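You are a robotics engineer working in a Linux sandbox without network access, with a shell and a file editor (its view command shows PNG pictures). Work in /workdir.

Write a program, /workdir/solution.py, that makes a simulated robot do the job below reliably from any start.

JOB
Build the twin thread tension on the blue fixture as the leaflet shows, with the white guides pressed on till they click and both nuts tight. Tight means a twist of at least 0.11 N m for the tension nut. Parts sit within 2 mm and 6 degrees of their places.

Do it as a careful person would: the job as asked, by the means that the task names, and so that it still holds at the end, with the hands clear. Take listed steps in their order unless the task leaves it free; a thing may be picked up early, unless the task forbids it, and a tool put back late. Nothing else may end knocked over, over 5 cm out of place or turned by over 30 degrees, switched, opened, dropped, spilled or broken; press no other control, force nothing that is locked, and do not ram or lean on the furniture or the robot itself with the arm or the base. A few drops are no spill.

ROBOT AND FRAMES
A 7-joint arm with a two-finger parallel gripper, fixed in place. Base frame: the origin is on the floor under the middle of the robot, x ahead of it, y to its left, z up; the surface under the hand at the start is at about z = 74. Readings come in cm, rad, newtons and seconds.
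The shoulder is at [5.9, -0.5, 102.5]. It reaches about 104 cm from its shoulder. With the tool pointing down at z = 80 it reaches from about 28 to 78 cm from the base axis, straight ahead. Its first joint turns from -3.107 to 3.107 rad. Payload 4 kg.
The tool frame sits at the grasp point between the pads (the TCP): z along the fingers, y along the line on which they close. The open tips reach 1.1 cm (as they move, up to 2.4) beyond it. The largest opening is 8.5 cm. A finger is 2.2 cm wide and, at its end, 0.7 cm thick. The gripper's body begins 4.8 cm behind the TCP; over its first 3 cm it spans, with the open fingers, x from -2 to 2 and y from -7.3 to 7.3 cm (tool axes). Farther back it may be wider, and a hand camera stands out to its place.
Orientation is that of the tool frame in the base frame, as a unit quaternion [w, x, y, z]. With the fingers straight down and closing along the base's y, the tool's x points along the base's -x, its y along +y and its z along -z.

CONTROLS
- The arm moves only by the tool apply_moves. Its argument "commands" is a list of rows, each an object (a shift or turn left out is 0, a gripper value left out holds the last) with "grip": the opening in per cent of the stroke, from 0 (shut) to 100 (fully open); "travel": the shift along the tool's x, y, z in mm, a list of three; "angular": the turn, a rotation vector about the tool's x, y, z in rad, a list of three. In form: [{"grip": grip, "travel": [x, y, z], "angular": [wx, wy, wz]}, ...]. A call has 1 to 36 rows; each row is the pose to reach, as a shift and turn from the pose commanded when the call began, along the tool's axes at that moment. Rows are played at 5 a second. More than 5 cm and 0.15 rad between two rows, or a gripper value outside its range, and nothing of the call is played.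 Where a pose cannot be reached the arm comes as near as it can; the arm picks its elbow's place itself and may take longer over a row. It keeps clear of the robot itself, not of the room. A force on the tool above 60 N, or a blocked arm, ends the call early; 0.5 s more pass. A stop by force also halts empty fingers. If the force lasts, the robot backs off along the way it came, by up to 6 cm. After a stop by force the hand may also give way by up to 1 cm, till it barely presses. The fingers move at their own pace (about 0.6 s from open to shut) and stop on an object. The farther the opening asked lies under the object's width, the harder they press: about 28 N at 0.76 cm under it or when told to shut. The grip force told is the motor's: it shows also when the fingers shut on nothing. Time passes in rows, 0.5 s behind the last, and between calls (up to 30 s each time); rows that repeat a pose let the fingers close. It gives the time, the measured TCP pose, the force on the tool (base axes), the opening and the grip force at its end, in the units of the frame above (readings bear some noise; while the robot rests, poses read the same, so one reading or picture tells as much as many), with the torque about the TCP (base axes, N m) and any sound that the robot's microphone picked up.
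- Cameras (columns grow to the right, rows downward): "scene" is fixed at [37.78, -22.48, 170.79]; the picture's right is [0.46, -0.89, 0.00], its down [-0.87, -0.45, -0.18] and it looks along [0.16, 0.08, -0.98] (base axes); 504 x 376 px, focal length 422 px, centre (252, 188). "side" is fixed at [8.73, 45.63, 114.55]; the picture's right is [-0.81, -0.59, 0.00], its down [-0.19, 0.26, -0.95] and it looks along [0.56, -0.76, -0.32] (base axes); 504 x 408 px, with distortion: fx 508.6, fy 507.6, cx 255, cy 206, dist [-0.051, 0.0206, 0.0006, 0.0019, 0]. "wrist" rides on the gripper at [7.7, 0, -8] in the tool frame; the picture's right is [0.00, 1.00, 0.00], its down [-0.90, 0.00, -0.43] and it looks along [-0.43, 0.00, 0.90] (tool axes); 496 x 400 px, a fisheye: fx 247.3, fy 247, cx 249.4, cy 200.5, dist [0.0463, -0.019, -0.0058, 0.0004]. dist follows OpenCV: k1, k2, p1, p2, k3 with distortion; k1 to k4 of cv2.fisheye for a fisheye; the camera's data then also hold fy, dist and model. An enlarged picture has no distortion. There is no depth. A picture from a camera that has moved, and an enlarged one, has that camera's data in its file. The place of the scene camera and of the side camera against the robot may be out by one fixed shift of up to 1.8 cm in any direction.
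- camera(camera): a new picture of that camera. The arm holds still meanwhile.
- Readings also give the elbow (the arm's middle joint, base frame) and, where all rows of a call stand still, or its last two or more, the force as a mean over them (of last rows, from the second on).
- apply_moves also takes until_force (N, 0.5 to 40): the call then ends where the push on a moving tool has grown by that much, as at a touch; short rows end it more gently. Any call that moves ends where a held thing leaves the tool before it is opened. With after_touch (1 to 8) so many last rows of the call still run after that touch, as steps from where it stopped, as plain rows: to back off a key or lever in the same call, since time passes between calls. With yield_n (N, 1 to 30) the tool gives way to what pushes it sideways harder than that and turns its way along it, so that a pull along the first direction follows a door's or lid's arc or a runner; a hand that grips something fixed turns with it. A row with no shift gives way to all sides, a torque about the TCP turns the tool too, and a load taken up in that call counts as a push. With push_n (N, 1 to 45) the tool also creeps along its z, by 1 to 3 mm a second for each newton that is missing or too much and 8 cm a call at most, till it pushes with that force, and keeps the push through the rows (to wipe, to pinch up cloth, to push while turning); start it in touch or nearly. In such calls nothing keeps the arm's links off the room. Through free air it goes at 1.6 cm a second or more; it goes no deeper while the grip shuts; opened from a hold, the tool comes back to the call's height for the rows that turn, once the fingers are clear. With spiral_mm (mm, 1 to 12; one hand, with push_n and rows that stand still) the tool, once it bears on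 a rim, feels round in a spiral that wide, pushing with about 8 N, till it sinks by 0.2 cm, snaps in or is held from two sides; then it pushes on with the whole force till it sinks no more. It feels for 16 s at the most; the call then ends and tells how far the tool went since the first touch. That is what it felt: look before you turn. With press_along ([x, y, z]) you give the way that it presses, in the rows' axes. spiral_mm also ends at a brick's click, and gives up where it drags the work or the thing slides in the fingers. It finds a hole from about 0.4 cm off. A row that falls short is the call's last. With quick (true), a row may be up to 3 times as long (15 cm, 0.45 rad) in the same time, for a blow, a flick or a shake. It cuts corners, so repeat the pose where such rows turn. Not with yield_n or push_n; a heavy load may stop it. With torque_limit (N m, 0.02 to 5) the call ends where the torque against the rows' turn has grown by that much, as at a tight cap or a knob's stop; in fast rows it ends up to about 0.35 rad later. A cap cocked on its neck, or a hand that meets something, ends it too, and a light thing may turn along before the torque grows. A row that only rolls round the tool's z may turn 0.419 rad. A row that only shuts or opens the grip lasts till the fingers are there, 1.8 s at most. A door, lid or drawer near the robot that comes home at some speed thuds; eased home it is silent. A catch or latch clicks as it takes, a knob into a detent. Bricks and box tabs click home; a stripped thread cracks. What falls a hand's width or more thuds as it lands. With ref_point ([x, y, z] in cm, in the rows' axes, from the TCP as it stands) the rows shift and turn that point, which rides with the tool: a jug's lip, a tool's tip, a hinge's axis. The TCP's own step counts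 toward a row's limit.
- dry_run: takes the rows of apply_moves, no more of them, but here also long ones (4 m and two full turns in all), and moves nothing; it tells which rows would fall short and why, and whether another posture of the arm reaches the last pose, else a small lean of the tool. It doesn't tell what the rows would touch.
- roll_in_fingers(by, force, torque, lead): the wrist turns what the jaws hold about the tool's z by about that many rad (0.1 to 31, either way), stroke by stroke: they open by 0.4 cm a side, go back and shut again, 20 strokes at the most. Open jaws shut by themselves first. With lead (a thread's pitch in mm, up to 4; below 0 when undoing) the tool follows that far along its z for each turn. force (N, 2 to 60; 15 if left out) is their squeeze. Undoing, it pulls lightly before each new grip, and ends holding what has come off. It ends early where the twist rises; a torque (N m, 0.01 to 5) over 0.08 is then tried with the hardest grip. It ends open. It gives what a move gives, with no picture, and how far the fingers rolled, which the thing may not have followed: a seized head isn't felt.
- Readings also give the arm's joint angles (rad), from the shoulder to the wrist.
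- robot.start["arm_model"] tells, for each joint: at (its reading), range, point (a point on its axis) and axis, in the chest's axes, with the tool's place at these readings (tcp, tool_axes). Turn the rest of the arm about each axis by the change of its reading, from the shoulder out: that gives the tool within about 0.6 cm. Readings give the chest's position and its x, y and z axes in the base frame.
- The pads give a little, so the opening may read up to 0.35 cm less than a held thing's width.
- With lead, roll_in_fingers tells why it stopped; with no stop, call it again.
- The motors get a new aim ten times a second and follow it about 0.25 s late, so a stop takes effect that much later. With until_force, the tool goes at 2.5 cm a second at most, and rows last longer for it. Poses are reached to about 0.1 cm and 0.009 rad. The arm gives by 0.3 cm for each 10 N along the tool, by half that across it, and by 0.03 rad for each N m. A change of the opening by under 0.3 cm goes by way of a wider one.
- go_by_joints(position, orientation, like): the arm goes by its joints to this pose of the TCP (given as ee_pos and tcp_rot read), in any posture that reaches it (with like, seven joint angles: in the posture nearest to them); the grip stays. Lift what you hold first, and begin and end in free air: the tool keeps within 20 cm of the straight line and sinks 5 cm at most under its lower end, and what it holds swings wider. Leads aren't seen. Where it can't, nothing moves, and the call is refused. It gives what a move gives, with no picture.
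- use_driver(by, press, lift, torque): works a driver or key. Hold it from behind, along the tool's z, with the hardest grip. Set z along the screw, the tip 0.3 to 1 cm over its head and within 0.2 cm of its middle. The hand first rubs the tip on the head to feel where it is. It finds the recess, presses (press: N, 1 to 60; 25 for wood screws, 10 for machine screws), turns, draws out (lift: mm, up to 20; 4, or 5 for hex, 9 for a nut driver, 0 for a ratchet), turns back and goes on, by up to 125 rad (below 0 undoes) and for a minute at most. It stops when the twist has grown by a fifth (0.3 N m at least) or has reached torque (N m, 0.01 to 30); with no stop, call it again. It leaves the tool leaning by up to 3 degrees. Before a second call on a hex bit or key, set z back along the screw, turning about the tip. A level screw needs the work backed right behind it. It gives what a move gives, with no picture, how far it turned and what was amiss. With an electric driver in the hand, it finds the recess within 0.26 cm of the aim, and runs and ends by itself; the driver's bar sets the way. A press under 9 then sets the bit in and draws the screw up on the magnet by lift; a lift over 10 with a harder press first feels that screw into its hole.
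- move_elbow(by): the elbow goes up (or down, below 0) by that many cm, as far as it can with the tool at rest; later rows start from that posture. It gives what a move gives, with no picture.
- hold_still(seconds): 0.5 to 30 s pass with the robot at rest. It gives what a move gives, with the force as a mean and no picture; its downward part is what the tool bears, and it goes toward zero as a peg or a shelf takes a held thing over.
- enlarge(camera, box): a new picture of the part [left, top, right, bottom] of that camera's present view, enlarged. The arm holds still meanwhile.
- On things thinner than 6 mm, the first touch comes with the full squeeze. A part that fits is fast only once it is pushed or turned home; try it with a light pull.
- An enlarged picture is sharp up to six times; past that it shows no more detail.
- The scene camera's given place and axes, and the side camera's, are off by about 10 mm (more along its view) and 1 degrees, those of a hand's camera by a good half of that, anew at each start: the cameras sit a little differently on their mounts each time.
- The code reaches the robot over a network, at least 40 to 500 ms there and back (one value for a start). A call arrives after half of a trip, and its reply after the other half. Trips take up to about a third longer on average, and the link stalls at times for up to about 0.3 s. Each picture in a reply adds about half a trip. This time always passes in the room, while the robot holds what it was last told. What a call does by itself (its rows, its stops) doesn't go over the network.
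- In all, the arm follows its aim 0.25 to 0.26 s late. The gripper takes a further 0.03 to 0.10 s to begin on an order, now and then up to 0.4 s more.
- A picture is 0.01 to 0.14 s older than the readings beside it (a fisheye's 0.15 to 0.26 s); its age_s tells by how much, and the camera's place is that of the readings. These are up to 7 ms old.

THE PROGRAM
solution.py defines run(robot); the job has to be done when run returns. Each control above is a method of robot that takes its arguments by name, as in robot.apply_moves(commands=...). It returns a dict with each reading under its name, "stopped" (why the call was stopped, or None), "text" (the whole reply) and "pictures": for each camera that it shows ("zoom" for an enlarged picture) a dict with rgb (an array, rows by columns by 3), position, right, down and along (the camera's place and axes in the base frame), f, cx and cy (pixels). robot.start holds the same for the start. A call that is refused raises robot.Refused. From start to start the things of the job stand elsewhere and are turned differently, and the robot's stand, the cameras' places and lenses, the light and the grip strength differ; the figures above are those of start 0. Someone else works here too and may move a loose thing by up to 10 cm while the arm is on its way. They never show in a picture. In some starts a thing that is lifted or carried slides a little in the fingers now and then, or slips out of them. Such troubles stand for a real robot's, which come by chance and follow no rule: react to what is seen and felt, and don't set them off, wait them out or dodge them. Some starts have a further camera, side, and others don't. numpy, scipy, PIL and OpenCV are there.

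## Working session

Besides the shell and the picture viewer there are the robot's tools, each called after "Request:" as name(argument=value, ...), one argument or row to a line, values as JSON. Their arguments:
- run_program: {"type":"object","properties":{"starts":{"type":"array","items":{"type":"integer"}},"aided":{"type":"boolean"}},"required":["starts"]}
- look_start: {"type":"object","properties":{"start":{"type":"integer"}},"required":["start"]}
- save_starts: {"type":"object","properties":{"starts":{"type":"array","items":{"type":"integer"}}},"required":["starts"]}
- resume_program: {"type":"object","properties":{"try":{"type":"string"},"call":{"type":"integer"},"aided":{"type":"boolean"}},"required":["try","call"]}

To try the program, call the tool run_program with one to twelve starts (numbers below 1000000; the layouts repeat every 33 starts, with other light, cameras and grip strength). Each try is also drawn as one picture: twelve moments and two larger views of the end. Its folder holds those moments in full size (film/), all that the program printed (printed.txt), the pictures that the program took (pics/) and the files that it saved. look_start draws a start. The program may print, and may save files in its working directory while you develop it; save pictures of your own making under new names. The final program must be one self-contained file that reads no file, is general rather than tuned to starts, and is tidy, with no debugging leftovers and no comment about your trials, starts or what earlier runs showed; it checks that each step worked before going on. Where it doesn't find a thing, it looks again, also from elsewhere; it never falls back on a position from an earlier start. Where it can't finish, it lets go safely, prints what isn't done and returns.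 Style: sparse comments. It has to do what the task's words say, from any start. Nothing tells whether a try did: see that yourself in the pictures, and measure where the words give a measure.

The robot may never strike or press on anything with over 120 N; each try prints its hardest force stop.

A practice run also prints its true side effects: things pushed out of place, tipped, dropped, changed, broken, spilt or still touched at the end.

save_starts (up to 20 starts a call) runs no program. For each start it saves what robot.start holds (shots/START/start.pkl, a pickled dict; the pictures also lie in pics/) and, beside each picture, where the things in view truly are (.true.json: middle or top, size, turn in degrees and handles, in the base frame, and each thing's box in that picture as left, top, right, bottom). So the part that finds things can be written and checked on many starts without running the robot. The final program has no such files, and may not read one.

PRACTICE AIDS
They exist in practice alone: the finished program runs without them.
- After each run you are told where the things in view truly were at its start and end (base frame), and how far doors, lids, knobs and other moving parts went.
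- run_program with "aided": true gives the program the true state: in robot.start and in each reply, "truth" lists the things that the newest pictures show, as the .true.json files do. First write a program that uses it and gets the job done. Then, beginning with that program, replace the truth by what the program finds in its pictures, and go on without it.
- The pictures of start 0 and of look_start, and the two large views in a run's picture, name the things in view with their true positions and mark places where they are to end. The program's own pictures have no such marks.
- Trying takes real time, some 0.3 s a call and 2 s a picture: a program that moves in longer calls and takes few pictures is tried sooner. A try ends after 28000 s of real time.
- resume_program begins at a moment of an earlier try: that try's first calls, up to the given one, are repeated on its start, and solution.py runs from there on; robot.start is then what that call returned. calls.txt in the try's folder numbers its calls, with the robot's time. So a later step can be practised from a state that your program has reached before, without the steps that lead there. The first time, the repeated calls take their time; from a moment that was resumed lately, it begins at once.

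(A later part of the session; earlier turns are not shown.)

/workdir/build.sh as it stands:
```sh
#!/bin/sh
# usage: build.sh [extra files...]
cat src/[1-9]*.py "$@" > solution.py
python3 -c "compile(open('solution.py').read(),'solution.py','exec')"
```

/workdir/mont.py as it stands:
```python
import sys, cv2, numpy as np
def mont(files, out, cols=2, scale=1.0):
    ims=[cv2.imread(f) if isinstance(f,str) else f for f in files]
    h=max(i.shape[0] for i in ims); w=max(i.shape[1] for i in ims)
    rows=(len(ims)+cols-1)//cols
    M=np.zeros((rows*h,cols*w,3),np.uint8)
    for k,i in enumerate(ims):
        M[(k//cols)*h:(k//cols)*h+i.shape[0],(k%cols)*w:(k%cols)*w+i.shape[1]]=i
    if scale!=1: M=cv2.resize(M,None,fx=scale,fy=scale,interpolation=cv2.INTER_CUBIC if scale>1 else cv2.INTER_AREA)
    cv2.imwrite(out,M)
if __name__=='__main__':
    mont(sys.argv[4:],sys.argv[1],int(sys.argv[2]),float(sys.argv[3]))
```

```bash
cd /workdir && cat src/20_arm.py src/30_find.py dbg.py
```

```text
class Trouble(Exception):
    """A step did not work."""


class Slipped(Trouble):
    """The part has left the fingers."""


class Arm:
    """Moves the tool to poses in the base frame and takes the hand camera's pictures."""

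    def __init__(self, robot):
        self.robot = robot
        self.mount = np.zeros(6)
        self.heard = ''
        self.camera_poses = []
        self.note(robot.start)
        self.first_view = self.view(robot.start['pictures']['wrist'])
        self.side = -1.0 if self.reply['joint angles'][6] > 0 else 1.0
        model = robot.start['arm_model']
        shoulder, elbow, wrist = np.array(model['point'])[[1, 3, 5]]
        self.shoulder = shoulder + robot.start['chest position']
        self.span = np.linalg.norm(elbow - shoulder) + np.linalg.norm(wrist - elbow)
        self.hand = np.linalg.norm(wrist - model['tcp'])

    def note(self, reply):
        self.reply = reply
        self.position = np.array(reply['ee_pos'], float)
        self.axes = Rotation.from_quat(np.roll(reply['tcp_rot'], -1)).as_matrix()
        self.width = reply['grip_width']
        self.force = np.array(reply.get('mean force', reply['ft_force']), float)
        self.stopped = reply['stopped'] or ''
        self.heard += ''.join(line for line in reply['text'].splitlines() if line.startswith('heard'))
        return reply

    def at(self, local):
        return self.position + self.axes @ local

    def bearing(self, point):
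        return np.arctan2(point[1] - self.shoulder[1], point[0] - self.shoulder[0])

    def easy_yaw(self, point, extra=0.0):
        """A yaw that keeps the last joint off its limit and the camera on the robot's side."""
        return self.bearing(point) + (0.4 + extra) * self.side

    def reaches(self, position, axes):
        return np.linalg.norm(position - self.hand * axes[:, 2] - self.shoulder) < 0.955 * self.span

    def row(self, position, axes, width=None):
        row = {'travel': (10 * self.axes.T @ (position - self.position)).tolist(),
               'angular': Rotation.from_matrix(self.axes.T @ axes).as_rotvec().tolist()}
        if width is not None:
            row['grip'] = float(np.clip(width / STROKE * 100, 0, 100))
        return row

    def follow(self, legs, width=None, step=3.5, hold=0, **options):
        """Runs through (position, axes) legs; axes of None keep the orientation."""
        poses, here, facing = [], self.position, self.axes
        for position, axes in legs:
            axes = facing if axes is None else axes
            swing = Rotation.from_matrix(facing.T @ axes).as_rotvec()
            count = int(max(np.linalg.norm(position - here) / step, np.linalg.norm(swing) / 0.13)) + 1
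            for part in np.arange(1, count + 1) / count:
                poses.append((here + part * (position - here), facing @ Rotation.from_rotvec(part * swing).as_matrix()))
            here, facing = position, axes
        poses += poses[-1:] * hold
        for first in range(0, len(poses), 36):
            rows = [self.row(*pose, width) for pose in poses[first:first + 36]]
            self.note(self.robot.apply_moves(commands=rows, **options))
            if self.stopped:
                break
        return self.reply

    def move(self, position, axes=None, **options):
        return self.follow([(position, axes)], **options)

    def shift(self, by, **options):
        return self.move(self.position + by, **options)

    def unwind(self, position, axes):
        """Goes by the joints to a pose, with the elbow up and the wrist within its range."""
        like = [self.bearing(position), 0.5, 0.0, 1.4, 0.0, 1.25, -2.74 * self.side]
        quaternion = np.roll(Rotation.from_matrix(axes).as_quat(), 1)
        try:
            self.note(self.robot.go_by_joints(position=position.tolist(), orientation=quaternion.tolist(), like=like))
        except self.robot.Refused:
            self.move(position, axes)

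    def grip(self, width, hold=0):
        self.note(self.robot.apply_moves(commands=[self.row(self.position, self.axes, width)] * (1 + hold)))

    def steer(self, local, target, tolerance):
        """Corrects until a point of the tool stands at the target; the joints stick and slip by about 1 mm."""
        for attempt in range(12):
            error = target - self.at(local)
            if np.linalg.norm(error[:2]) < tolerance * (1 + 0.1 * attempt) and abs(error[2]) < 0.12:
                break
            self.shift(error * 0.85, hold=1, step=0.3, until_force=4)

    def view(self, picture):
        view = View(picture, self.mount)
        self.camera_poses.append(self.axes.T @ np.c_[view.given[0] - self.position, view.given[1]])
        mean = np.mean(self.camera_poses, axis=0)
        self.camera = mean[:, 0], Rotation.from_matrix(mean[:, 1:]).as_matrix()
        return view

    def rest(self):
        self.note(self.robot.hold_still(seconds=0.5))

    def look(self):
        self.rest()
        return self.view(self.robot.camera(camera='wrist')['pictures']['wrist'])

    def zoom(self, point, radius):
        """An enlarged view that shows a ball of this radius round the point."""
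        self.rest()
        lens = self.first_view.moved(self.at(self.camera[0]), self.axes @ self.camera[1], self.mount)
        uv = lens.project(point + radius * np.array([[1, 0], [0, 1], [-1, 0], [0, -1]]) @ lens.axes[:, :2].T)
        middle, half = uv.mean(0), max(np.ptp(uv, axis=0).max() / 2, 40)
        size = np.array(lens.rgb.shape[1::-1])
        box = np.r_[np.clip(middle - half, 0, size - 40), np.clip(middle + half, 40, size)].astype(int).tolist()
        return self.view(self.robot.enlarge(camera='wrist', box=box)['pictures']['zoom'])

    def zoom_in_hand(self, local, radius):
        """An enlarged view, placed in the tool frame."""
        return self.zoom(self.at(local), radius).moved(*self.camera, self.mount)


def tint(rgb):
    """Log brightness, blueness and redness."""
    logs = np.log(rgb + 8.0)
    return np.stack([logs.mean(-1), logs[..., 2] - logs[..., 0], logs[..., 0] - logs[..., 1]], -1)


def tints(rgb, valid):
    """The three tints against the table, which fills most of a wide view."""
    values = tint(rgb)
    plain = valid & (values[..., 0] > np.percentile(values[valid][:, 0], 35))
    return np.moveaxis(values - np.median(values[plain], axis=0), -1, 0)


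def ramp(value, low, high):
    return np.clip((value - low) / (high - low), 0, 1)


def share(mask):
    return mask / mask.sum()


def weigh(layer, weights):
    return cv2.filter2D(layer.astype(np.float32), -1, weights.astype(np.float32), borderType=cv2.BORDER_CONSTANT)


def match(layers, plan, template, size, yaws):
    """Best (score, place, yaw) of a template, a function of local x and y that weighs each layer."""
    reach = int(size / plan.step)
    cells = np.moveaxis(np.mgrid[-reach:reach + 1, -reach:reach + 1], 0, -1) * plan.step
    best = (-np.inf, None, None)
    for yaw in yaws:
        local = cells @ (plan.axes.T @ turn('z', yaw))[:2, :2]
        score = sum(map(weigh, layers, template(local[..., 0], local[..., 1])))
        cell = np.unravel_index(score.argmax(), score.shape)
        if score[cell] > best[0]:
            best = score[cell], plan.point(cell), yaw
    return best


def fixture_template(x, y):
    plate = (abs(x) < 3.0) & (abs(y) < 7.5)
    block = (abs(x) < 4.2) & (abs(y) < 9.3)
    around = (abs(x) < 7.0) & (abs(y) < 11.0) & ~block
    return share(block & ~plate) - 0.5 * share(plate) - 0.5 * share(around), share(plate) - share(around)


def find_fixture(view):
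    """(score, pose) of the blue block with its dark plate; a pose is x, y, table height and yaw."""
    plan = Plan(at_height(view.position + [12, 0, 0], TABLE + BLOCK), (38, 58), 0.3)
    rgb, valid = view.colours(plan.points)
    light, blue, _ = tints(rgb, valid)
    layers = ramp(blue, 0.15, 0.4) * valid, ramp(-light, 0.3, 0.7) * valid * 0.5
    score, place, yaw = match(layers, plan, fixture_template, 12.5, np.radians(np.arange(-88, 92, 4)))
    return score, np.r_[place[:2], TABLE, yaw]


def board_template(x, y):
    out = np.maximum(abs(x), abs(y)) - BOARD_HALF
    return [share(ramp(out, 0.1, -0.1) * (out > -1.2)) - share(ramp(out, -0.1, 0.1) * (out < 1.2))]


def find_boards(view, table):
    """(score, pose) of each wooden board that is wholly in view."""
    plan = Plan(at_height(view.position + [14, 0, 0], table + BOARD / 2), (32, 42), 0.2)
    rgb, valid = view.colours(plan.points)
    wood, boards = np.where(valid, ramp(-tints(rgb, valid)[1], 0.3, 0.55), 0.5), []
    for _ in range(2):
        yaw = match([wood], plan, board_template, 14, np.radians(np.arange(-45, 45, 5)))[2]
        score, place, yaw = match([wood], plan, board_template, 14, yaw + np.radians(np.arange(-3, 3.1, 1)))
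        wood[np.linalg.norm(plan.points - place, axis=-1) < 11] = 0
        if score > 0.65:
            boards.append((score, np.r_[place[:2], table, yaw]))
    return boards


def leaflet_template(x, y):
    return [share(ramp(abs(x), 0.3, 0.0) * (abs(y) < LEAFLET_HALF))]


def find_leaflet(view, fixture):
    """(score, pose) of the white lower edge of the leaflet, which leans back behind the fixture."""
    plan = Plan(placed(fixture, [22, 0, 0]), (20, 42), 0.2, fixture[3])
    rgb, valid = view.colours(plan.points)
    light = tints(rgb, valid)[0]
    front = np.max([np.roll(light, rows, 0) for rows in range(2, 10)], axis=0)
    edge = np.where(valid, ramp(np.roll(light, -2, 0) - front, 0.0, 0.2), 0.3)
    score, place, yaw = match([edge], plan, leaflet_template, 23, fixture[3] + np.radians(np.arange(-30, 31, 1)))
    return score, np.r_[place, yaw]


import pickle, traceback, sys
np.set_printoptions(precision=2, suppress=True, linewidth=170)
LOG = []
NOTES = open('notes.txt', 'w')
STD = ('time_s', 'ee_pos', 'tcp_rot', 'ft_force', 'mean force', 'torque', 'grip_width', 'finger_force', 'joint angles', 'elbow',
       "joints allow a turn about the tool's z of", 'chest position', 'chest axes')
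class Logged:
    t, n = 0, 0
    def __init__(self, robot):
        self._r, self.start, self.Refused = robot, robot.start, robot.Refused
        LOG.append(('start', {}, self._strip(robot.start)))
    def _strip(self, r):
        d = {a: b for a, b in r.items() if a != 'pictures'}
        d['pictures'] = {c: {a: b for a, b in p.items() if a != 'rgb'} for c, p in r.get('pictures', {}).items()}
        return d
    def __getattr__(self, name):
        f = getattr(self._r, name)
        def g(**k):
            r = f(**k)
            Logged.n += 1
            Logged.t = r.get('time_s', Logged.t)
            LOG.append((name, k, self._strip(r)))
            if 'ee_pos' in r:
                extra = [l[:170] for l in r['text'].split('\n') if l.split(':')[0] not in STD]
                if extra:
                    say('   ', name, np.array(r['ee_pos']), 'F', r['ft_force'], 'w', r['grip_width'], *extra)
            return r
        return g
def say(*a):
    print(f'{Logged.n:4d} {Logged.t:6.1f}', *a, file=NOTES, flush=True)
def mark(*a):
    LOG.append(('mark', a, {}))
def brief(x):
    if isinstance(x, Item): return f'<{x.part.name} {x.foot} {x.axis if abs(x.axis[2]) < .9995 else ""}>'
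    if isinstance(x, Part): return x.name
    if isinstance(x, (View, Edges)): return '.'
    if isinstance(x, Grasp): return f'grasp(yaw {np.arctan2(-x.axes[0,1], x.axes[1,1]):.2f} lean {np.arcsin(-x.axes[2,0]):.2f} {x.foot} {x.opening:.2f})'
    if isinstance(x, (tuple, list)): return '(' + ' '.join(map(brief, x)) + ')'
    if isinstance(x, (float, np.floating)): return f'{x:.2f}'
    if isinstance(x, np.ndarray) and x.ndim > 1: return '#'
    return str(x)
def trace(cls, name, after=lambda self: ''):
    if not hasattr(cls, name): return
    f = getattr(cls, name)
    def g(self, *a, **k):
        arg = ' '.join(map(brief, a))
        mark(name, *[(x.part.name, x.foot.copy(), x.axis.copy()) if isinstance(x, Item) else x.name if isinstance(x, Part) else x for x in a if not isinstance(x, (View, Edges, Grasp))])
        try:
            r = f(self, *a, **k)
        except Exception as e:
            say(name, arg, '!!', repr(e))
            raise
        say(name, arg, '->', brief(r), after(self))
        return r
    setattr(cls, name, g)
def scores(name):
    f = globals()[name]
    def g(*a):
        r = f(*a)
        if sys._getframe(1).f_code.co_name in ('measure', 'seated'): say('     ', name, brief(r))
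        return r
    globals()[name] = g
scores('polish'); scores('place_outline')
trace(Scout, 'calibrate', lambda s: (mark('mount', s.arm.mount), s.arm.mount.round(3))[1])
trace(Scout, 'scan', lambda s: ' '.join(i.part.name[0] for i in s.bench.items))
trace(Bench, 'identify')
trace(Scout, 'measure')
trace(Job, 'plan_grasp')
trace(Job, 'pick', lambda s: brief(s.held) + f' w {s.arm.width}')
trace(Job, 'measure_held', lambda s: (mark('held', s.held.part.name, s.held.foot.copy(), s.held.axis.copy(), s.arm.camera), brief(s.held))[1])
trace(Job, 'thread', lambda s: f'{s.arm.at(s.held.foot)} F {s.arm.force}')
trace(Job, 'seated')
for n in globals().get('TRACED', ()): trace(*n)
_steer = Arm.steer
def steer(self, local, target, tol):
    n, e0 = Logged.n, self.at(local) - target
    _steer(self, local, target, tol)
    say('      steer', Logged.n - n, 'mm', e0 * 10, (self.at(local) - target) * 10)
Arm.steer = steer
_run = run
def run(robot):
    try:
        _run(Logged(robot))
    except Exception:
        say(traceback.format_exc()); raise
    finally:
        pickle.dump(LOG, open('log.pkl', 'wb'))
```

```bash
cd /workdir && cat src/32_outline.py src/35_calib.py
```

```text
def outline(part, axis, eye):
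    """Points and tangents of the edges seen from the direction eye, relative to the part's foot."""
    front = unit(eye - axis * (eye @ axis) + 1e-6)
    side = np.cross(axis, front)
    points, tangents = [], []
    for radius, height, (middle, half) in part.rings:
        count = int(6 + 9 * half * radius ** 0.5)
        angle = middle + half * np.linspace(-1, 1, 2 * count + 1)[1::2, None]
        points.append(height * axis + radius * (np.cos(angle) * front + np.sin(angle) * side))
        tangents.append(np.cos(angle) * side - np.sin(angle) * front)
    for low_radius, low, high_radius, high in part.flanks:
        for sign in (-1, 1):
            start, end = low * axis + sign * low_radius * side, high * axis + sign * high_radius * side
            count = int(1 + 8 * (high - low) * abs(eye @ front))
            points.append(start + (np.arange(count)[:, None] + 0.5) / count * (end - start))
            tangents.append(np.tile(unit(end - start), (count, 1)))
    return np.vstack(points), np.vstack(tangents)


class Edges:
    """The thin edges of a view, each with its doubled direction, at a rough and a fine blur."""

    def __init__(self, view, near):
        self.view = view
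        self.scale = view.focal[0] / ((near - view.position) @ view.axes[:, 2])
        image = cv2.GaussianBlur(np.sqrt(view.rgb + 12), (0, 0), max(0.9, 0.016 * self.scale))
        gx, gy = cv2.Sobel(image, cv2.CV_32F, 1, 0), cv2.Sobel(image, cv2.CV_32F, 0, 1)
        doubled = np.dstack([(gx * gx - gy * gy).sum(-1), 2 * (gx * gy).sum(-1)])
        power = np.linalg.norm(doubled, axis=-1) + 1e-9
        across = 0.5 * np.arctan2(doubled[..., 1], doubled[..., 0])
        step = np.dstack([np.cos(across), np.sin(across)])
        pixels = np.dstack(np.indices(power.shape)[::-1])
        ridge = (power >= sample(power, pixels + step)) & (power > sample(power, pixels - step))
        thin = doubled * (ridge / (power + 0.15 + 12 * np.percentile(power, 30)))[..., None]
        self.fields = {blur: cv2.GaussianBlur(thin, (0, 0), max(0.9, blur * self.scale)) * 2.5 * max(0.9, blur * self.scale)
                       for blur in (0.05, 0.02)}

    def score(self, part, feet, axis, blur=0.02):
        """How well the part's outline fits at each of the feet, from 0 to about 1."""
        middle = feet.mean(0)
        points, tangents = outline(part, axis, unit(self.view.position - middle))
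        way = unit(self.view.project(middle + points + 0.01 * tangents) - self.view.project(middle + points))
        wanted = np.stack([way[:, 1] ** 2 - way[:, 0] ** 2, -2 * way[:, 0] * way[:, 1]], -1)
        uv = self.view.project(feet[:, None] + points)
        agree = np.clip((sample(self.fields[blur], uv) * wanted).sum(-1), -0.2, 1) * self.view.inside(uv)
        return agree.mean(-1)


def lattice(reach, step):
    ticks = np.arange(-round(reach / step), round(reach / step) + 1) * step
    return np.stack(np.meshgrid(ticks, ticks), -1).reshape(-1, 2)


def place_outline(edges, part, guess, axis, plane, reach):
    """Best (score, foot) within reach of the guess, shifting along the plane's two rows."""
    feet = guess + lattice(reach, 0.06) @ plane
    rough, best = edges.score(part, feet, axis, 0.05), (-1.0, guess)
    for _ in range(3):
        foot = feet[rough.argmax()]
        rough[np.linalg.norm(feet - foot, axis=1) < 0.15] = -1
        near = foot + lattice(0.07, 0.01) @ plane
        fine = edges.score(part, near, axis)
        if fine.max() > best[0]:
            best = fine.max(), near[fine.argmax()]
    return best


def polish(seen, item, ways, reach):
    """Best (score, foot) over several views, climbing along the given ways from the item's foot."""
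    def score(feet):
        return np.mean([edges.score(item.part, feet, item.axis) for edges in seen], axis=0)
    foot = item.foot
    for scale in (1.0, 0.3, 0.1):
        for way, far in zip(ways, reach):
            feet = foot + np.outer(np.linspace(-1, 1, 41) * max(far * scale, min(far, 0.06)), way)
            foot = feet[score(feet).argmax()]
    return score(foot[None])[0], foot


def face_tint(view, item):
    """Median tint of the ring round the part's hole."""
    angle = np.linspace(0, 2 * np.pi, 24, endpoint=False)[:, None]
    across = unit(np.cross(item.axis, view.position - item.foot))
    ring = np.cos(angle) * across + np.sin(angle) * np.cross(item.axis, across)
    points = item.foot + item.part.height * item.axis + np.multiply.outer(np.linspace(*item.part.face, 4), ring)
    return np.median(tint(view.colours(points)[0]), axis=(0, 1))


def right_hue(view, item):
    return np.abs(face_tint(view, item) - item.part.tint)[1:].max() < 0.55


def pegs(board):
    return placed(board, [[i * PEG_PITCH, j * PEG_PITCH, PEG] for i in (-1, 0, 1) for j in (-1, 0, 1)])


def read_board(view, board):
    """The parts on a board's pegs, told apart by outline and by colour against the wood."""
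    edges, items = Edges(view, board[:3]), []
    rgb, valid = view.colours(Plan(placed(board, [0, 0, BOARD]), 7.5, 0.3, board[3]).points)
    table = np.median(tint(rgb[valid]), axis=0) - WOOD
    for peg in pegs(board):
        best = (0.25, None)
        for part in (FELT, DISC, CUP, SPRING, WASHER, NUT):
            score, foot = place_outline(edges, part, peg, UP, LEVEL, 0.6)
            item = Item(part, foot, UP, pegged=True)
            score -= np.linalg.norm((face_tint(view, item) - table - part.tint) * [0.4, 1, 1])
            if score > best[0]:
                best = score, item
        if best[1]:
            items.append(best[1])
    return items


def peak(score):
    """Place of a map's highest value, to a fraction of a cell."""
    i, j = np.unravel_index(score[1:-1, 1:-1].argmax(), np.subtract(score.shape, 2))
    near = score[i:i + 3, j:j + 3].astype(float)
    shift = [0.5 * (a - c) / min(a - 2 * b + c, -1e-9) for a, b, c in (near[:, 1], near[1])]
    return np.array([i + 1, j + 1]) + np.clip(shift, -1, 1), near[1, 1]


def find_tip(view, guess, radius, reach):
    """The flat round end of a pin or stud near the guess: (pixel, score), or None out of view."""
    plan = Plan(guess, reach + radius + 0.08, 0.01)
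    rgb, valid = view.colours(plan.points)
    if not valid.all():
        return None
    grey = cv2.GaussianBlur(rgb.mean(-1), (0, 0), 1.0)
    gx, gy = cv2.Sobel(grey, cv2.CV_32F, 0, 1), cv2.Sobel(grey, cv2.CV_32F, 1, 0)
    slope = np.hypot(gx, gy) + 1e-6
    edge = slope / (slope + 20)
    size = int(radius * 100) + 6
    x, y = np.mgrid[-size:size + 1, -size:size + 1].astype(np.float32)
    away, angle, facing = np.hypot(x, y), np.arctan2(y, x), np.arctan2(gy, gx)
    ring = share(np.exp(-0.5 * (away - radius * 100) ** 2))
    score = cv2.filter2D(edge, -1, ring - 2 * share(away < radius * 100 - 4).astype(np.float32))
    for wave in (np.cos, np.sin):
        score += cv2.filter2D(edge * wave(2 * facing), -1, ring * wave(2 * angle))
    cell, best = peak(score[size:-size, size:-size])
    return view.project(plan.point(cell + size)), best


def find_pins(view, fixture):
    """Rough pixels of the three bright pins in a row on the dark plate, or None."""
    plan = Plan(posts(fixture)[1], (2.8, 9.0), 0.04, fixture[3])
    rgb, valid = view.colours(plan.points)
    grey = np.log(rgb.mean(-1) + 20)
    ring = np.uint8(np.hypot(*np.mgrid[-13:14, -13:14]).round() == 13)
    dots = (cv2.GaussianBlur(grey, (0, 0), 2.5) - cv2.dilate(cv2.GaussianBlur(grey, (0, 0), 1.5), ring)) * valid
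    spots = sorted(summits(dots, plan, 0.5, 0.08)[:10], key=lambda spot: plan.cell(spot[1])[1])
    best = (0.0, None)
    for trio in itertools.combinations(spots, 3):
        contrasts, (first, middle, last) = zip(*trio)
        even = np.linalg.norm(first + last - 2 * middle) < 0.8 and abs((last - first) @ plan.axes[:, 1] - 12.4) < 1.8
        if even and min(contrasts) > best[0]:
            best = min(contrasts), view.project([first, middle, last])
    return best[1]


def posts(fixture):
    """Tips of the three pins and two studs for a fixture pose (x, y, table height, yaw)."""
    return placed(fixture, np.vstack([PINS, STUDS]))


def adjust(sightings, mount, fixture):
    """Camera mount and fixture pose that best explain (view, post, pixel) sightings, and the misfit."""
    def misfit(x):
        tips = posts(x[6:])
        errors = [(view.remount(x[:6]).project(tips[post]) - pixel) / view.focal * np.linalg.norm(tips[post] - view.position)
                  for view, post, pixel in sightings]
        return np.r_[np.ravel(errors), x[:3] * 0.01, x[3:6] * 0.6]
    fit = least_squares(misfit, np.r_[mount, fixture], loss='soft_l1', f_scale=0.015)
    return fit.x[:6], fit.x[6:], np.median(np.abs(misfit(fit.x)[:-6]))


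def sight_posts(views, mount, fixture, reach):
    sightings = []
    for view in views:
        for post, tip in enumerate(posts(fixture)):
            found = find_tip(view.remount(mount), tip, PIN_END if post < 3 else STUD_END, reach)
            if found and found[1] > 0.25:
                sightings.append((view, post, found[0]))
    return sightings


def sight_pins(views, mount, fixture):
    found = [(view, find_pins(view.remount(mount), fixture)) for view in views]
    return [(view, post, pixel) for view, pixels in found if pixels is not None for post, pixel in enumerate(pixels)]


def refine(views, mount, fixture):
    for reach in (0.2, 0.08):
        sightings = sight_posts(views, mount, fixture, reach)
        if len(sightings) < 2 * len(views):
            raise Trouble('the pins and studs of the fixture do not show')
        mount, fixture, misfit = adjust(sightings, mount, fixture)
    return mount, fixture, misfit
```

```bash
cd /workdir && cat src/40_bench.py src/50_scout.py
```

```text
FIXTURE_BOXES = [((0, 0, 0), (4.0, 9.15, BLOCK)), ((0, 0, 0), (3.0, 7.5, PLATE)), ((0, 0, 0), (1.3, 11.6, 0.6))]
FIXTURE_FITTINGS = [((1.45, y, 0), (1.0, 1.15, 4.5)) for y in (-8.15, 8.15)] + [((0, y, 0), (0.5, 0.5, 1.2)) for y in (-10.4, 10.4)]


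def block_points(x, y, z, step):
    ticks = [np.linspace(low, high, int((high - low) / step) + 2) for low, high in (x, y, z)]
    return np.stack(np.meshgrid(*ticks), -1).reshape(-1, 3)


def hand_points(opening):
    """Points of the fingers, the gripper's body, the wrist and the camera, in the tool frame."""
    gap = opening / 2
    half = np.vstack([block_points((-1.1, 1.1), (gap, gap + 0.75), (1.9, TIP), 0.3),
                      block_points((-1.1, 1.1), (gap, gap + 1.6), (-1.5, 1.9), 0.6),
                      block_points((-2.0, 2.0), (gap, gap + 4.0), (-4.8, -1.5), 1.2),
                      block_points((-3.0, 3.0), (0.0, 7.5), (-8.0, -4.8), 2.5),
                      block_points((-5.5, 5.5), (0.0, 5.5), (-32.0, -8.0), 6.0),
                      block_points((5.0, 11.0), (0.0, 3.5), (-12.0, -6.0), 3.0)])
    return np.vstack([half, half * [1, -1, 1]])


class Bench:
    """What is known of the things on the table."""

    def __init__(self, fixture):
        self.fixture, self.table = fixture, fixture[2]
        self.posts = posts(fixture)
        self.leaflet = None
        self.boards, self.pegs, self.items, self.fitted = [], [], [], []

    def stock(self, part):
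        return [item for item in self.items if item.part is part]

    def floors(self):
        """Boxes (pose, half sizes and height) that a part may rest on."""
        boxes = [(np.r_[placed(self.fixture, at), self.fixture[3]], size) for at, size in FIXTURE_BOXES]
        return boxes + [(board, (BOARD_HALF, BOARD_HALF, BOARD)) for board in self.boards]

    def ground(self, point):
        under = [size[2] for pose, size in self.floors() if (abs(relative(pose, point)[:2]) < size[:2]).all()]
        return self.table + max(under, default=0.0)

    def pillars(self, but=None):
        """Upright things as (top, radius)."""
        things = [(post, 0.3) for post in self.posts] + [(peg + 0.8 * UP, 0.5) for peg in self.pegs]
        for item in self.items + self.fitted:
            if item is not but:
                lying = abs(item.axis[2]) < 0.7
                rise = item.part.radius if lying else item.part.height / 2
                things.append((item.middle + rise * UP, item.part.radius + 0.4 * lying))
        return things

    def clearance(self, points, but=None):
        """How far the points stay from all that stands on the table."""
        fittings = [(np.r_[placed(self.fixture, at), self.fixture[3]], size) for at, size in FIXTURE_FITTINGS]
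        gaps = [np.inf]
        for pose, size in self.floors() + fittings:
            local = relative(pose, points)
            gaps.append(np.max([abs(local[:, 0]) - size[0], abs(local[:, 1]) - size[1], 3 * (local[:, 2] - size[2])], axis=0).min())
        for top, radius in self.pillars(but):
            gaps.append(np.maximum(np.hypot(*(points - top)[:, :2].T) - radius, points[:, 2] - top[2]).min())
        if self.leaflet is not None:
            x, y, z = relative(self.leaflet, points).T
            front = z * np.sin(LEAFLET_LEAN) - x * np.cos(LEAFLET_LEAN)
            gaps.append((np.max([front, abs(y) - LEAFLET_HALF - 0.5, z - LEAFLET_HEIGHT], axis=0) - 0.05 * z).min())
        return min(gaps)

    def open_view(self, view, points):
        """Which points neither the leaflet nor the open fingers hide in a wide view."""
        uv = view.project(points)
        across, down = np.moveaxis((uv - view.centre) / view.focal, -1, 0)
        free = view.inside(uv, 6) & (down < 0.5) & ((down < 0.07) | (abs(across) < 0.22))
        if self.leaflet is not None:
            eye, ends = relative(self.leaflet, view.position), relative(self.leaflet, points)
            normal = np.array([np.cos(LEAFLET_LEAN), 0, -np.sin(LEAFLET_LEAN)])
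            hit = eye + (ends - eye) * ((-eye @ normal) / np.maximum((ends - eye) @ normal, 1e-6))[..., None]
            free &= (hit[..., 2] < -0.5) | (abs(hit[..., 1]) > LEAFLET_HALF + 0.7)
        return free

    def spots(self, view, part):
        """Places where a wide view shows something of the part's size and colour that is not yet known."""
        plan = Plan(at_height(view.position + [12, 0, 0], self.table + part.height * 0.7), (30, 36), 0.15)
        rgb, valid = view.colours(plan.points)
        colour = cv2.GaussianBlur(np.stack(tints(rgb, valid), -1), (0, 0), 0.3 * part.radius / plan.step)
        angles = np.arange(12) * np.pi / 6
        ring = np.round((part.radius + 0.9) / plan.step * np.c_[np.cos(angles), np.sin(angles)]).astype(int)
        odd = np.sort([np.linalg.norm(colour - np.roll(colour, shift, (0, 1)), axis=-1) for shift in ring], axis=0)[2]
        alike = np.exp(-0.5 * (((colour - part.tint) / [0.25, 0.2, 0.2]) ** 2).sum(-1))
        score = np.minimum(odd, 0.4) * alike * self.open_view(view, plan.points)
        known = [(item.middle, item.part.radius + 0.5) for item in self.items + self.fitted]
        known += [(placed(self.fixture, at) + size[2] * UP, 1.2 * size[0] + 0.2) for at, size in FIXTURE_FITTINGS]
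        known += [(post - low * UP, 0.5) for post in self.posts[3:] for low in (0, 1, 2)]
        return [point for _, point in summits(score.astype(np.float32), plan, 1.0, 0.04)
                if all(np.linalg.norm(np.cross(unit(point - view.position), at - view.position)) > radius for at, radius in known)]

    def identify(self, view, part, spot):
        """(score, item) for the part standing on whatever lies under the spot."""
        edges, ray, best = Edges(view, spot), spot - view.position, (0.0, None)
        for level in self.table + np.array([0.0, BOARD, BLOCK, PLATE]):
            guess = at_height(spot + ray * (level + part.height * 0.7 - spot[2]) / ray[2], level)
            if any(abs(self.ground(guess + np.r_[near, 0]) - level) < 0.1 for near in lattice(0.8, 0.8)):
                score, foot = place_outline(edges, part, guess, UP, LEVEL, 1.2)
                score -= 0.1 * (abs(self.ground(foot) - level) > 0.1)
                item = Item(part, foot, UP)
                if score > best[0] and right_hue(view, item):
                    best = score, item
        return best


STATIONS = ((2, 24), (2, -24), (2, 0), (-14, 14), (-14, -14), (4, 44), (4, -44), (-16, 38), (-16, -38))


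class Scout:
    """Carries the hand camera about and keeps the bench's record."""

    def __init__(self, arm):
        self.arm, self.bench = arm, None

    def travel(self, position, axes, width=None):
        """Goes up, across and round the leaflet to a pose above the things."""
        arm, bench = self.arm, self.bench
        start = at_height(arm.position, max(arm.position[2], bench.table + CARRY))
        legs = [(start, None)]
        if bench.leaflet is not None and np.linalg.norm((position - start)[:2]) > 10:
            for point, facing in ((start, None), (position, axes)):
                beyond = relative(bench.leaflet, point)[0] + 3
                if beyond > 0:
                    legs.append((point - beyond * turn('z', bench.leaflet[3])[:, 0], facing))
        arm.follow(legs + [(position, axes)], width=width)

    def station(self, aim):
        """A pose from which the camera overlooks the table round the aim."""
        arm = self.arm
        yaw = arm.easy_yaw(aim, -0.1)
        axes = pointing_down(yaw, 0.2)
        position = at_height(aim - 11 * turn('z', yaw)[:, 0], TABLE + 34) - axes @ arm.camera[0]
        while not arm.reaches(position, axes):
            position -= turn('z', arm.bearing(position))[:, 0]
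        return position, axes

    def locate_fixture(self):
        arm = self.arm
        score, fixture = find_fixture(arm.first_view)
        aims = [fixture[:3]] * bool(score > 0.4) + [arm.shoulder + 52 * turn('z', b)[:, 0] for b in (0, -0.5, 0.5, -1, 1)]
        for aim in aims:
            arm.unwind(*self.station(aim))
            view = arm.look()
            score, fixture = find_fixture(view)
            if score > 0.7 and np.linalg.norm((fixture[:3] - aim)[:2]) < 25:
                return view, fixture
        raise Trouble('the blue fixture is not in sight')

    def calibrate(self, fixture):
        """Finds the hand camera's true mount and the fixture's exact pose from its pins and studs."""
        arm, views = self.arm, []
        middle = placed(fixture, [0, 0, 5.5])
        for extra, lean in ((1.0, 0.0), (0.5, 0.45), (0.0, -0.3), (-0.2, 0.0)):
            axes = pointing_down(arm.easy_yaw(middle, extra), lean)
            arm.move(middle - axes @ [1.0, 0, 9.5], axes, width=STROKE, hold=1)
            views.append(arm.zoom(middle, 9.0))
        sightings = sight_pins(views, arm.mount, fixture)
        if len(sightings) < 9:
            raise Trouble('the pins of the fixture do not show')
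        arm.mount, fixture, _ = refine(views, *adjust(sightings, arm.mount, fixture)[:2])
        for post in posts(fixture)[[0, 3, 1, 4, 2]]:
            arm.move(at_height(post, fixture[2] + CARRY), pointing_down(arm.easy_yaw(post)), width=5.0, hold=1)
            views.append(arm.zoom(post, 4.5))
        arm.mount, fixture, misfit = refine(views, arm.mount, fixture)
        if misfit > 0.03:
            raise Trouble('the views of the fixture do not agree')
        return fixture

    def survey(self):
        for attempt in range(3):
            view, fixture = self.locate_fixture()
            try:
                self.bench = Bench(self.calibrate(fixture))
                break
            except Trouble:
                self.arm.mount = np.zeros(6)
                self.arm.shift(12 * UP)
                if attempt == 2:
                    raise
        score, leaflet = find_leaflet(view.remount(self.arm.mount), self.bench.fixture)
        if score > 0.6:
            self.bench.leaflet = leaflet
        for aim in placed(self.bench.fixture, np.pad(STATIONS, ((0, 0), (0, 1)))):
            self.scan(aim, GUIDE, len(PINS))
            if len(self.bench.boards) >= 2:
                break

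    def scan(self, aim, part, count):
        """Notes new boards with their parts near the aim, and loose parts of a kind until so many are known."""
        arm, bench = self.arm, self.bench
        self.travel(*self.station(aim), width=STROKE)
        view = arm.look()
        for _, board in find_boards(view, bench.table):
            if np.linalg.norm((board[:3] - aim)[:2]) < 20 and all(np.linalg.norm((board - old)[:2]) > 10 for old in bench.boards):
                items = read_board(arm.zoom(placed(board, [0, 0, PEG]), 11.5), board)
                bench.boards.append(board)
                bench.pegs += [item.foot for item in items]
                bench.items += items
        for spot in bench.spots(view, part)[:count + 2]:
            if len(bench.stock(part)) >= count:
                break
            score, item = bench.identify(arm.zoom(spot, 3.0), part, spot)
            if score > 0.4 and all(np.linalg.norm(item.middle - old.middle) > 1.1 for old in bench.items + bench.fitted):
                bench.items.append(item)

    def find(self, part, near):
        """A part of this kind that is still to be fitted; looks round, starting near a point, if none is known."""
        bench = self.bench
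        aims = sorted(placed(bench.fixture, np.pad(STATIONS, ((0, 0), (0, 1)))), key=lambda aim: np.linalg.norm(aim - near))
        for aim in [near] + aims:
            if bench.stock(part):
                break
            self.scan(aim, part, 1)
        if not bench.stock(part):
            raise Trouble(f'no {part.name} is in sight')
        return min(bench.stock(part), key=lambda item: np.linalg.norm((item.foot - near)[:2]))

    def measure(self, item, hover, axes, width):
        """Pins the item down from close by; False if it is not there."""
        arm, bench, stands = self.arm, self.bench, [hover]
        if not item.pegged:
            for aside in ([2, 7, 0], [2, -7, 0], [8, 0, 0], [5, 0, -4]):
                stand = hover + turn('z', np.arctan2(-axes[0, 1], axes[1, 1])) @ (np.array(aside) * [-1, 1, -1])
                if arm.reaches(stand, axes) and bench.clearance(stand + hand_points(width) @ axes.T) > 0.5:
                    stands.insert(0, stand)
                    break
        seen = []
        for stand in stands:
            self.travel(stand, axes, width=width if item.pegged else 5.0)
            seen.append(Edges(arm.zoom(item.middle, 2.8), item.middle))
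        score, foot = place_outline(seen[-1], item.part, item.foot, item.axis, LEVEL, 0.6 if item.pegged else 1.5)
        found = Item(item.part, foot, item.axis)
        if len(seen) > 1:
            score, found.foot = polish(seen, found, [unit(found.middle - seen[-1].view.position), *LEVEL], (1.8, 0.06, 0.06))
        if score < 0.38 or not right_hue(seen[-1].view, found):
            return False
        item.foot = found.foot
        return True
```

```bash
cd /workdir && cat src/60_job.py tl.py
```

```text
class Grasp(NamedTuple):
    axes: np.ndarray
    foot: np.ndarray  # where the part's foot is to lie in the tool frame
    opening: float


GRASP_CHOICES = sorted((0.3 * abs(extra) + 0.5 * (extra < -0.2) + 1.5 * lean + 0.8 * abs(aside) + 1.5 * (1 - play), extra, lean, aside, play)
                       for extra in np.arange(-3, 16) * 0.15 for lean in (0.0, 0.12, 0.24, 0.36, 0.48, 0.6)
                       for aside in (0.0, -0.45, 0.45) for play in (1.0, 0.55))
NUDGES = np.array([(0, 0), (0, 0), (1, 0), (-1, 0), (0, 1), (0, -1), (2, 0), (-2, 0), (1, 1), (-1, -1), (1, -1), (-1, 1)]) * 0.09


def overhang(axes, foot):
    """How far the lowest corner of the fingertips hangs below a point of the tool."""
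    return max(axes[2] @ (foot - [x, 0, TIP]) for x in (-1.1, 1.1))


class Job:
    def __init__(self, robot):
        self.arm = Arm(robot)
        self.scout = Scout(self.arm)
        self.held = None

    @property
    def bench(self):
        return self.scout.bench

    def hover(self, foot, grasp):
        return at_height(foot - grasp.axes @ grasp.foot, self.bench.table + CARRY)

    def plan_grasp(self, item):
        """The plainest grasp that is within reach and keeps the hand off all neighbours."""
        arm, bench, part, best = self.arm, self.bench, item.part, (np.inf, None)
        room = max(item.foot[2] - bench.ground(item.foot), 0.0) - 0.17
        for cost, extra, lean, aside, play in GRASP_CHOICES:
            if cost >= best[0]:
                break
            axes = pointing_down(arm.easy_yaw(item.foot, extra), lean)
            foot = np.array([aside - axes[2, 0] * part.height / 2, 0, TIP - part.overlap])
            foot[2] += max(overhang(axes, foot) - room, 0) / np.cos(lean)
            grasp = Grasp(axes, foot, part.girth + play)
            if arm.reaches(self.hover(item.foot, grasp), axes):
                gap = bench.clearance(item.foot + (hand_points(grasp.opening) - foot) @ axes.T, but=item)
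                best = min(best, (cost + 6 * max(0.45 - gap, 0) + 20 * max(0.1 - gap, 0), grasp), key=lambda pair: pair[0])
        if best[1] is None:
            raise Trouble(f'the {part.name} is out of reach')
        return best[1]

    def pick(self, item):
        """Takes the item up; False if it was not where it had been seen or would not be gripped."""
        arm, part = self.arm, item.part
        grasp = self.plan_grasp(item)
        if not self.scout.measure(item, self.hover(item.foot, grasp), grasp.axes, grasp.opening):
            self.bench.items.remove(item)
            return False
        if not item.pegged:
            grasp = self.plan_grasp(item)
            self.scout.travel(self.hover(item.foot, grasp), grasp.axes, width=grasp.opening)
        for rise in (part.height + part.overlap + 0.8, 0.0):
            arm.move(item.foot + rise * UP - grasp.axes @ grasp.foot, grasp.axes, step=0.5 if rise else 0.3, until_force=5)
            if arm.stopped:
                break
            arm.steer(grasp.foot, item.foot + rise * UP, 0.1)
        foot = arm.axes.T @ (item.foot - arm.position) * [1, 0, 1]
        if np.linalg.norm(foot - grasp.foot) < 0.4:
            arm.grip(0.0, hold=1)
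        if abs(arm.width - part.girth) > 0.2:
            arm.grip(grasp.opening)
            self.rise()
            return False
        self.bench.items.remove(item)
        self.held = Item(part, foot, arm.axes.T @ item.axis)
        arm.shift(1.4 * UP, step=0.35)
        self.check_hold()
        return True

    def rise(self):
        arm = self.arm
        arm.move(at_height(arm.position, max(arm.position[2], self.bench.table + CARRY)), step=1.5)

    def check_hold(self):
        if self.arm.width < self.held.part.girth - 0.3 or 'left' in self.arm.stopped:
            name, self.held = self.held.part.name, None
            raise Slipped(f'the {name} slipped out of the fingers')

    def upright(self, post):
        """Tool axes in which the held part stands upright at the post."""
        return pointing_down(self.arm.easy_yaw(post), np.arctan2(-self.held.axis[0], -self.held.axis[2]))

    def measure_held(self):
        """Finds the part between the fingers, also if it has slid or turned."""
        held = self.held
        edges = Edges(self.arm.zoom_in_hand(held.middle, 2.3), held.middle)
        score, foot = place_outline(edges, held.part, held.foot, held.axis, LEVEL, 0.12)
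        best = (score + 0.06, foot, held.axis)
        for tilt in np.arange(-4, 5) * 0.08:
            axis = turn('y', tilt) @ held.axis
            score, foot = place_outline(edges, held.part, held.foot * [1, 0, 1], axis, np.eye(3)[[0, 2]], 1.2)
            best = max(best, (score - 0.15 * abs(tilt), foot, axis), key=lambda fit: fit[0])
        self.check_hold()
        _, held.foot, held.axis = best
        held.foot[1] = np.clip(held.foot[1], -0.04, 0.04)
        return best[0]

    def thread(self, post, depth):
        """Lowers the held part's hole over the post's tip."""
        arm, held = self.arm, self.held
        axes = self.upright(post)
        self.scout.travel(at_height(post - axes @ held.foot, self.bench.table + CARRY), axes)
        for nudge in NUDGES:
            self.check_hold()
            self.measure_held()
            axes = self.upright(post)
            aim = post + unit(axes[:, :2].T * [1, 1, 0]).T @ nudge
            arm.move(aim + 0.5 * UP - axes @ held.foot, axes, step=0.4, hold=1, until_force=3)
            arm.steer(held.foot, aim + 0.28 * UP, 0.045)
            self.check_hold()
            arm.shift(aim - depth * UP - arm.at(held.foot), step=0.08, until_force=3)
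            self.check_hold()
            if arm.at(held.foot)[2] < post[2] - 0.25:
                return
            arm.shift(0.9 * UP, step=0.5)
        raise Trouble(f'the {held.part.name} does not go over its post')

    def let_go(self):
        self.arm.grip(self.held.part.girth + 0.8)
        self.held = None

    def press_guide(self, pin, seat):
        arm = self.arm
        arm.heard = ''
        self.thread(pin, 0.45)
        for force in (8, 14):
            if 'snap' not in arm.heard:
                arm.shift(seat - 0.35 * UP - arm.at(self.held.foot), step=0.08, until_force=force)
        self.let_go()
        self.rise()
        if 'snap' not in arm.heard:
            raise Trouble('the guide has not clicked')

    def slide_on(self, stud, seat):
        arm = self.arm
        self.thread(stud, 0.6)
        lowest = seat + (max(overhang(arm.axes, self.held.foot), 0) + 0.2) * UP
        if lowest[2] < arm.at(self.held.foot)[2]:
            arm.shift(lowest - arm.at(self.held.foot), step=0.25, until_force=6)
        self.let_go()
        self.rise()

    def screw_on(self, stud, seat):
        arm = self.arm
        self.thread(stud, 0.6)
        foot = at_height(stud, arm.at(self.held.foot)[2])
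        local = np.array([0, 0, TIP - NUT.overlap])
        if np.linalg.norm((self.held.foot - local)[:2]) > 0.12 or abs(self.held.axis[0]) > 0.03:
            self.let_go()
            axes = pointing_down(arm.easy_yaw(stud))
            arm.move(foot - axes @ local, axes, step=0.3, hold=1)
            arm.steer(local, foot, 0.05)
        self.held = None
        for _ in range(8):
            reply = arm.note(arm.robot.roll_in_fingers(by=31, torque=TIGHT, lead=1.0))
            if 'rose to the torque' in reply['text']:
                break
        else:
            raise Trouble('the nut does not come tight')
        arm.shift(12 * UP, step=1.5)
        arm.unwind(arm.position, pointing_down(arm.easy_yaw(stud)))

    def seated(self, part, seat):
        """The part as it is seen sitting on its post, or None."""
        arm = self.arm
        self.scout.travel(at_height(seat, self.bench.table + CARRY), pointing_down(arm.easy_yaw(seat)), width=4.0)
        edges = Edges(arm.zoom(seat + part.height / 2 * UP, 2.6), seat)
        item = Item(part, seat, UP)
        score, item.foot = polish([edges], item, [UP, LEVEL[1]], (0.16, 0.06))
        return item if score > 0.35 and right_hue(edges.view, item) else None

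    def fit(self, part, post, rise):
        bench = self.bench
        seat = at_height(post, bench.table + PLATE + rise)
        near = post
        for _ in range(6):
            item = self.scout.find(part, near)
            near = item.foot
            if not self.pick(item):
                continue
            try:
                {GUIDE: self.press_guide, NUT: self.screw_on}.get(part, self.slide_on)(post, seat)
            except Slipped:
                near = self.arm.position
                self.rise()
                continue
            item = self.seated(part, seat)
            if not item:
                raise Trouble(f'the {part.name} does not sit in its place')
            bench.fitted.append(item)
            return
        raise Trouble(f'no {part.name} could be brought to its place')

    def build(self):
        self.scout.survey()
        pins, studs = self.bench.posts[:3], self.bench.posts[3:]
        for pin in pins:
            self.fit(GUIDE, pin, 0.0)
        for part, rise in STACK:
            for stud in studs:
                self.fit(part, stud, rise)


def run(robot):
    job = Job(robot)
    try:
        job.build()
        print('The twin thread tension is built.')
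    except Trouble as trouble:
        print(f'Not done: {trouble}.')
    job.arm.shift(10 * UP)
import pickle,glob,json,time,sys,os
for f in sorted(glob.glob('src/[1-5]*.py')): exec(open(f).read())
from mont import mont
np.set_printoptions(precision=3,suppress=True,linewidth=170)
def loadrun(d):
    L=pickle.load(open(d+'/log.pkl','rb'))
    files=[f for f in sorted(glob.glob(d+'/pics/*.png'),key=lambda f:(int(os.path.basename(f).split('_')[0]),f))]
    first=[f for f in files if os.path.basename(f).startswith('000_')]; rest=[f for f in files if f not in first]
    k=0
    for name,a,r in L:
        for c,p in r.get('pictures',{}).items():
            if name=='start': p['file']=d+f'/pics/000_{c}.png'
            else: p['file']=rest[k]; k+=1
    return L
def V(p,m=None):
    q=dict(p); q['rgb']=cv2.imread(p['file'])[:,:,::-1]; return View(q,m)
def pics(L): return [p for n,a,r in L[1:] for p in r.get('pictures',{}).values()]
def bgr(im): return np.ascontiguousarray(np.clip(im,0,255).astype(np.uint8)[:,:,::-1])
def draw(view,part,foot,axis=UP,im=None,col=(0,255,0)):
    im=bgr(view.rgb) if im is None else im
    p,t=outline(part,axis,unit(view.position-foot))
    for u in view.project(foot+p): cv2.circle(im,(int(round(u[0]*8)),int(round(u[1]*8))),12,col,-1,cv2.LINE_AA,3)
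    return im
def text(im,s,y=18,col=(0,255,255)):
    cv2.putText(im,s,(4,y),0,.55,(0,0,0),3); cv2.putText(im,s,(4,y),0,.55,col,1); return im
def marked(L):
    out=[]
    for n,a,r in L[1:]:
        if n=='mark': out.append([a,None])
        elif r.get('pictures') and out: out[-1][1]=list(r['pictures'].values())[0]
    return out
def truth(s):
    T={}
    for f in glob.glob(f'shots/{s}/pics/*.true.json'):
        for t in json.load(open(f))['things']: T[(t['name'],)+tuple(t['centre'])]=t
    return list(T.values())
KIND={'felt washer':FELT,'tension disc':DISC,'spring cup':CUP,'tension spring':SPRING,'stop washer':WASHER,'tension nut':NUT,'thread guide':GUIDE}
```

```bash
cd /workdir && ./build.sh dbg.py
```

```text
(no output)
```

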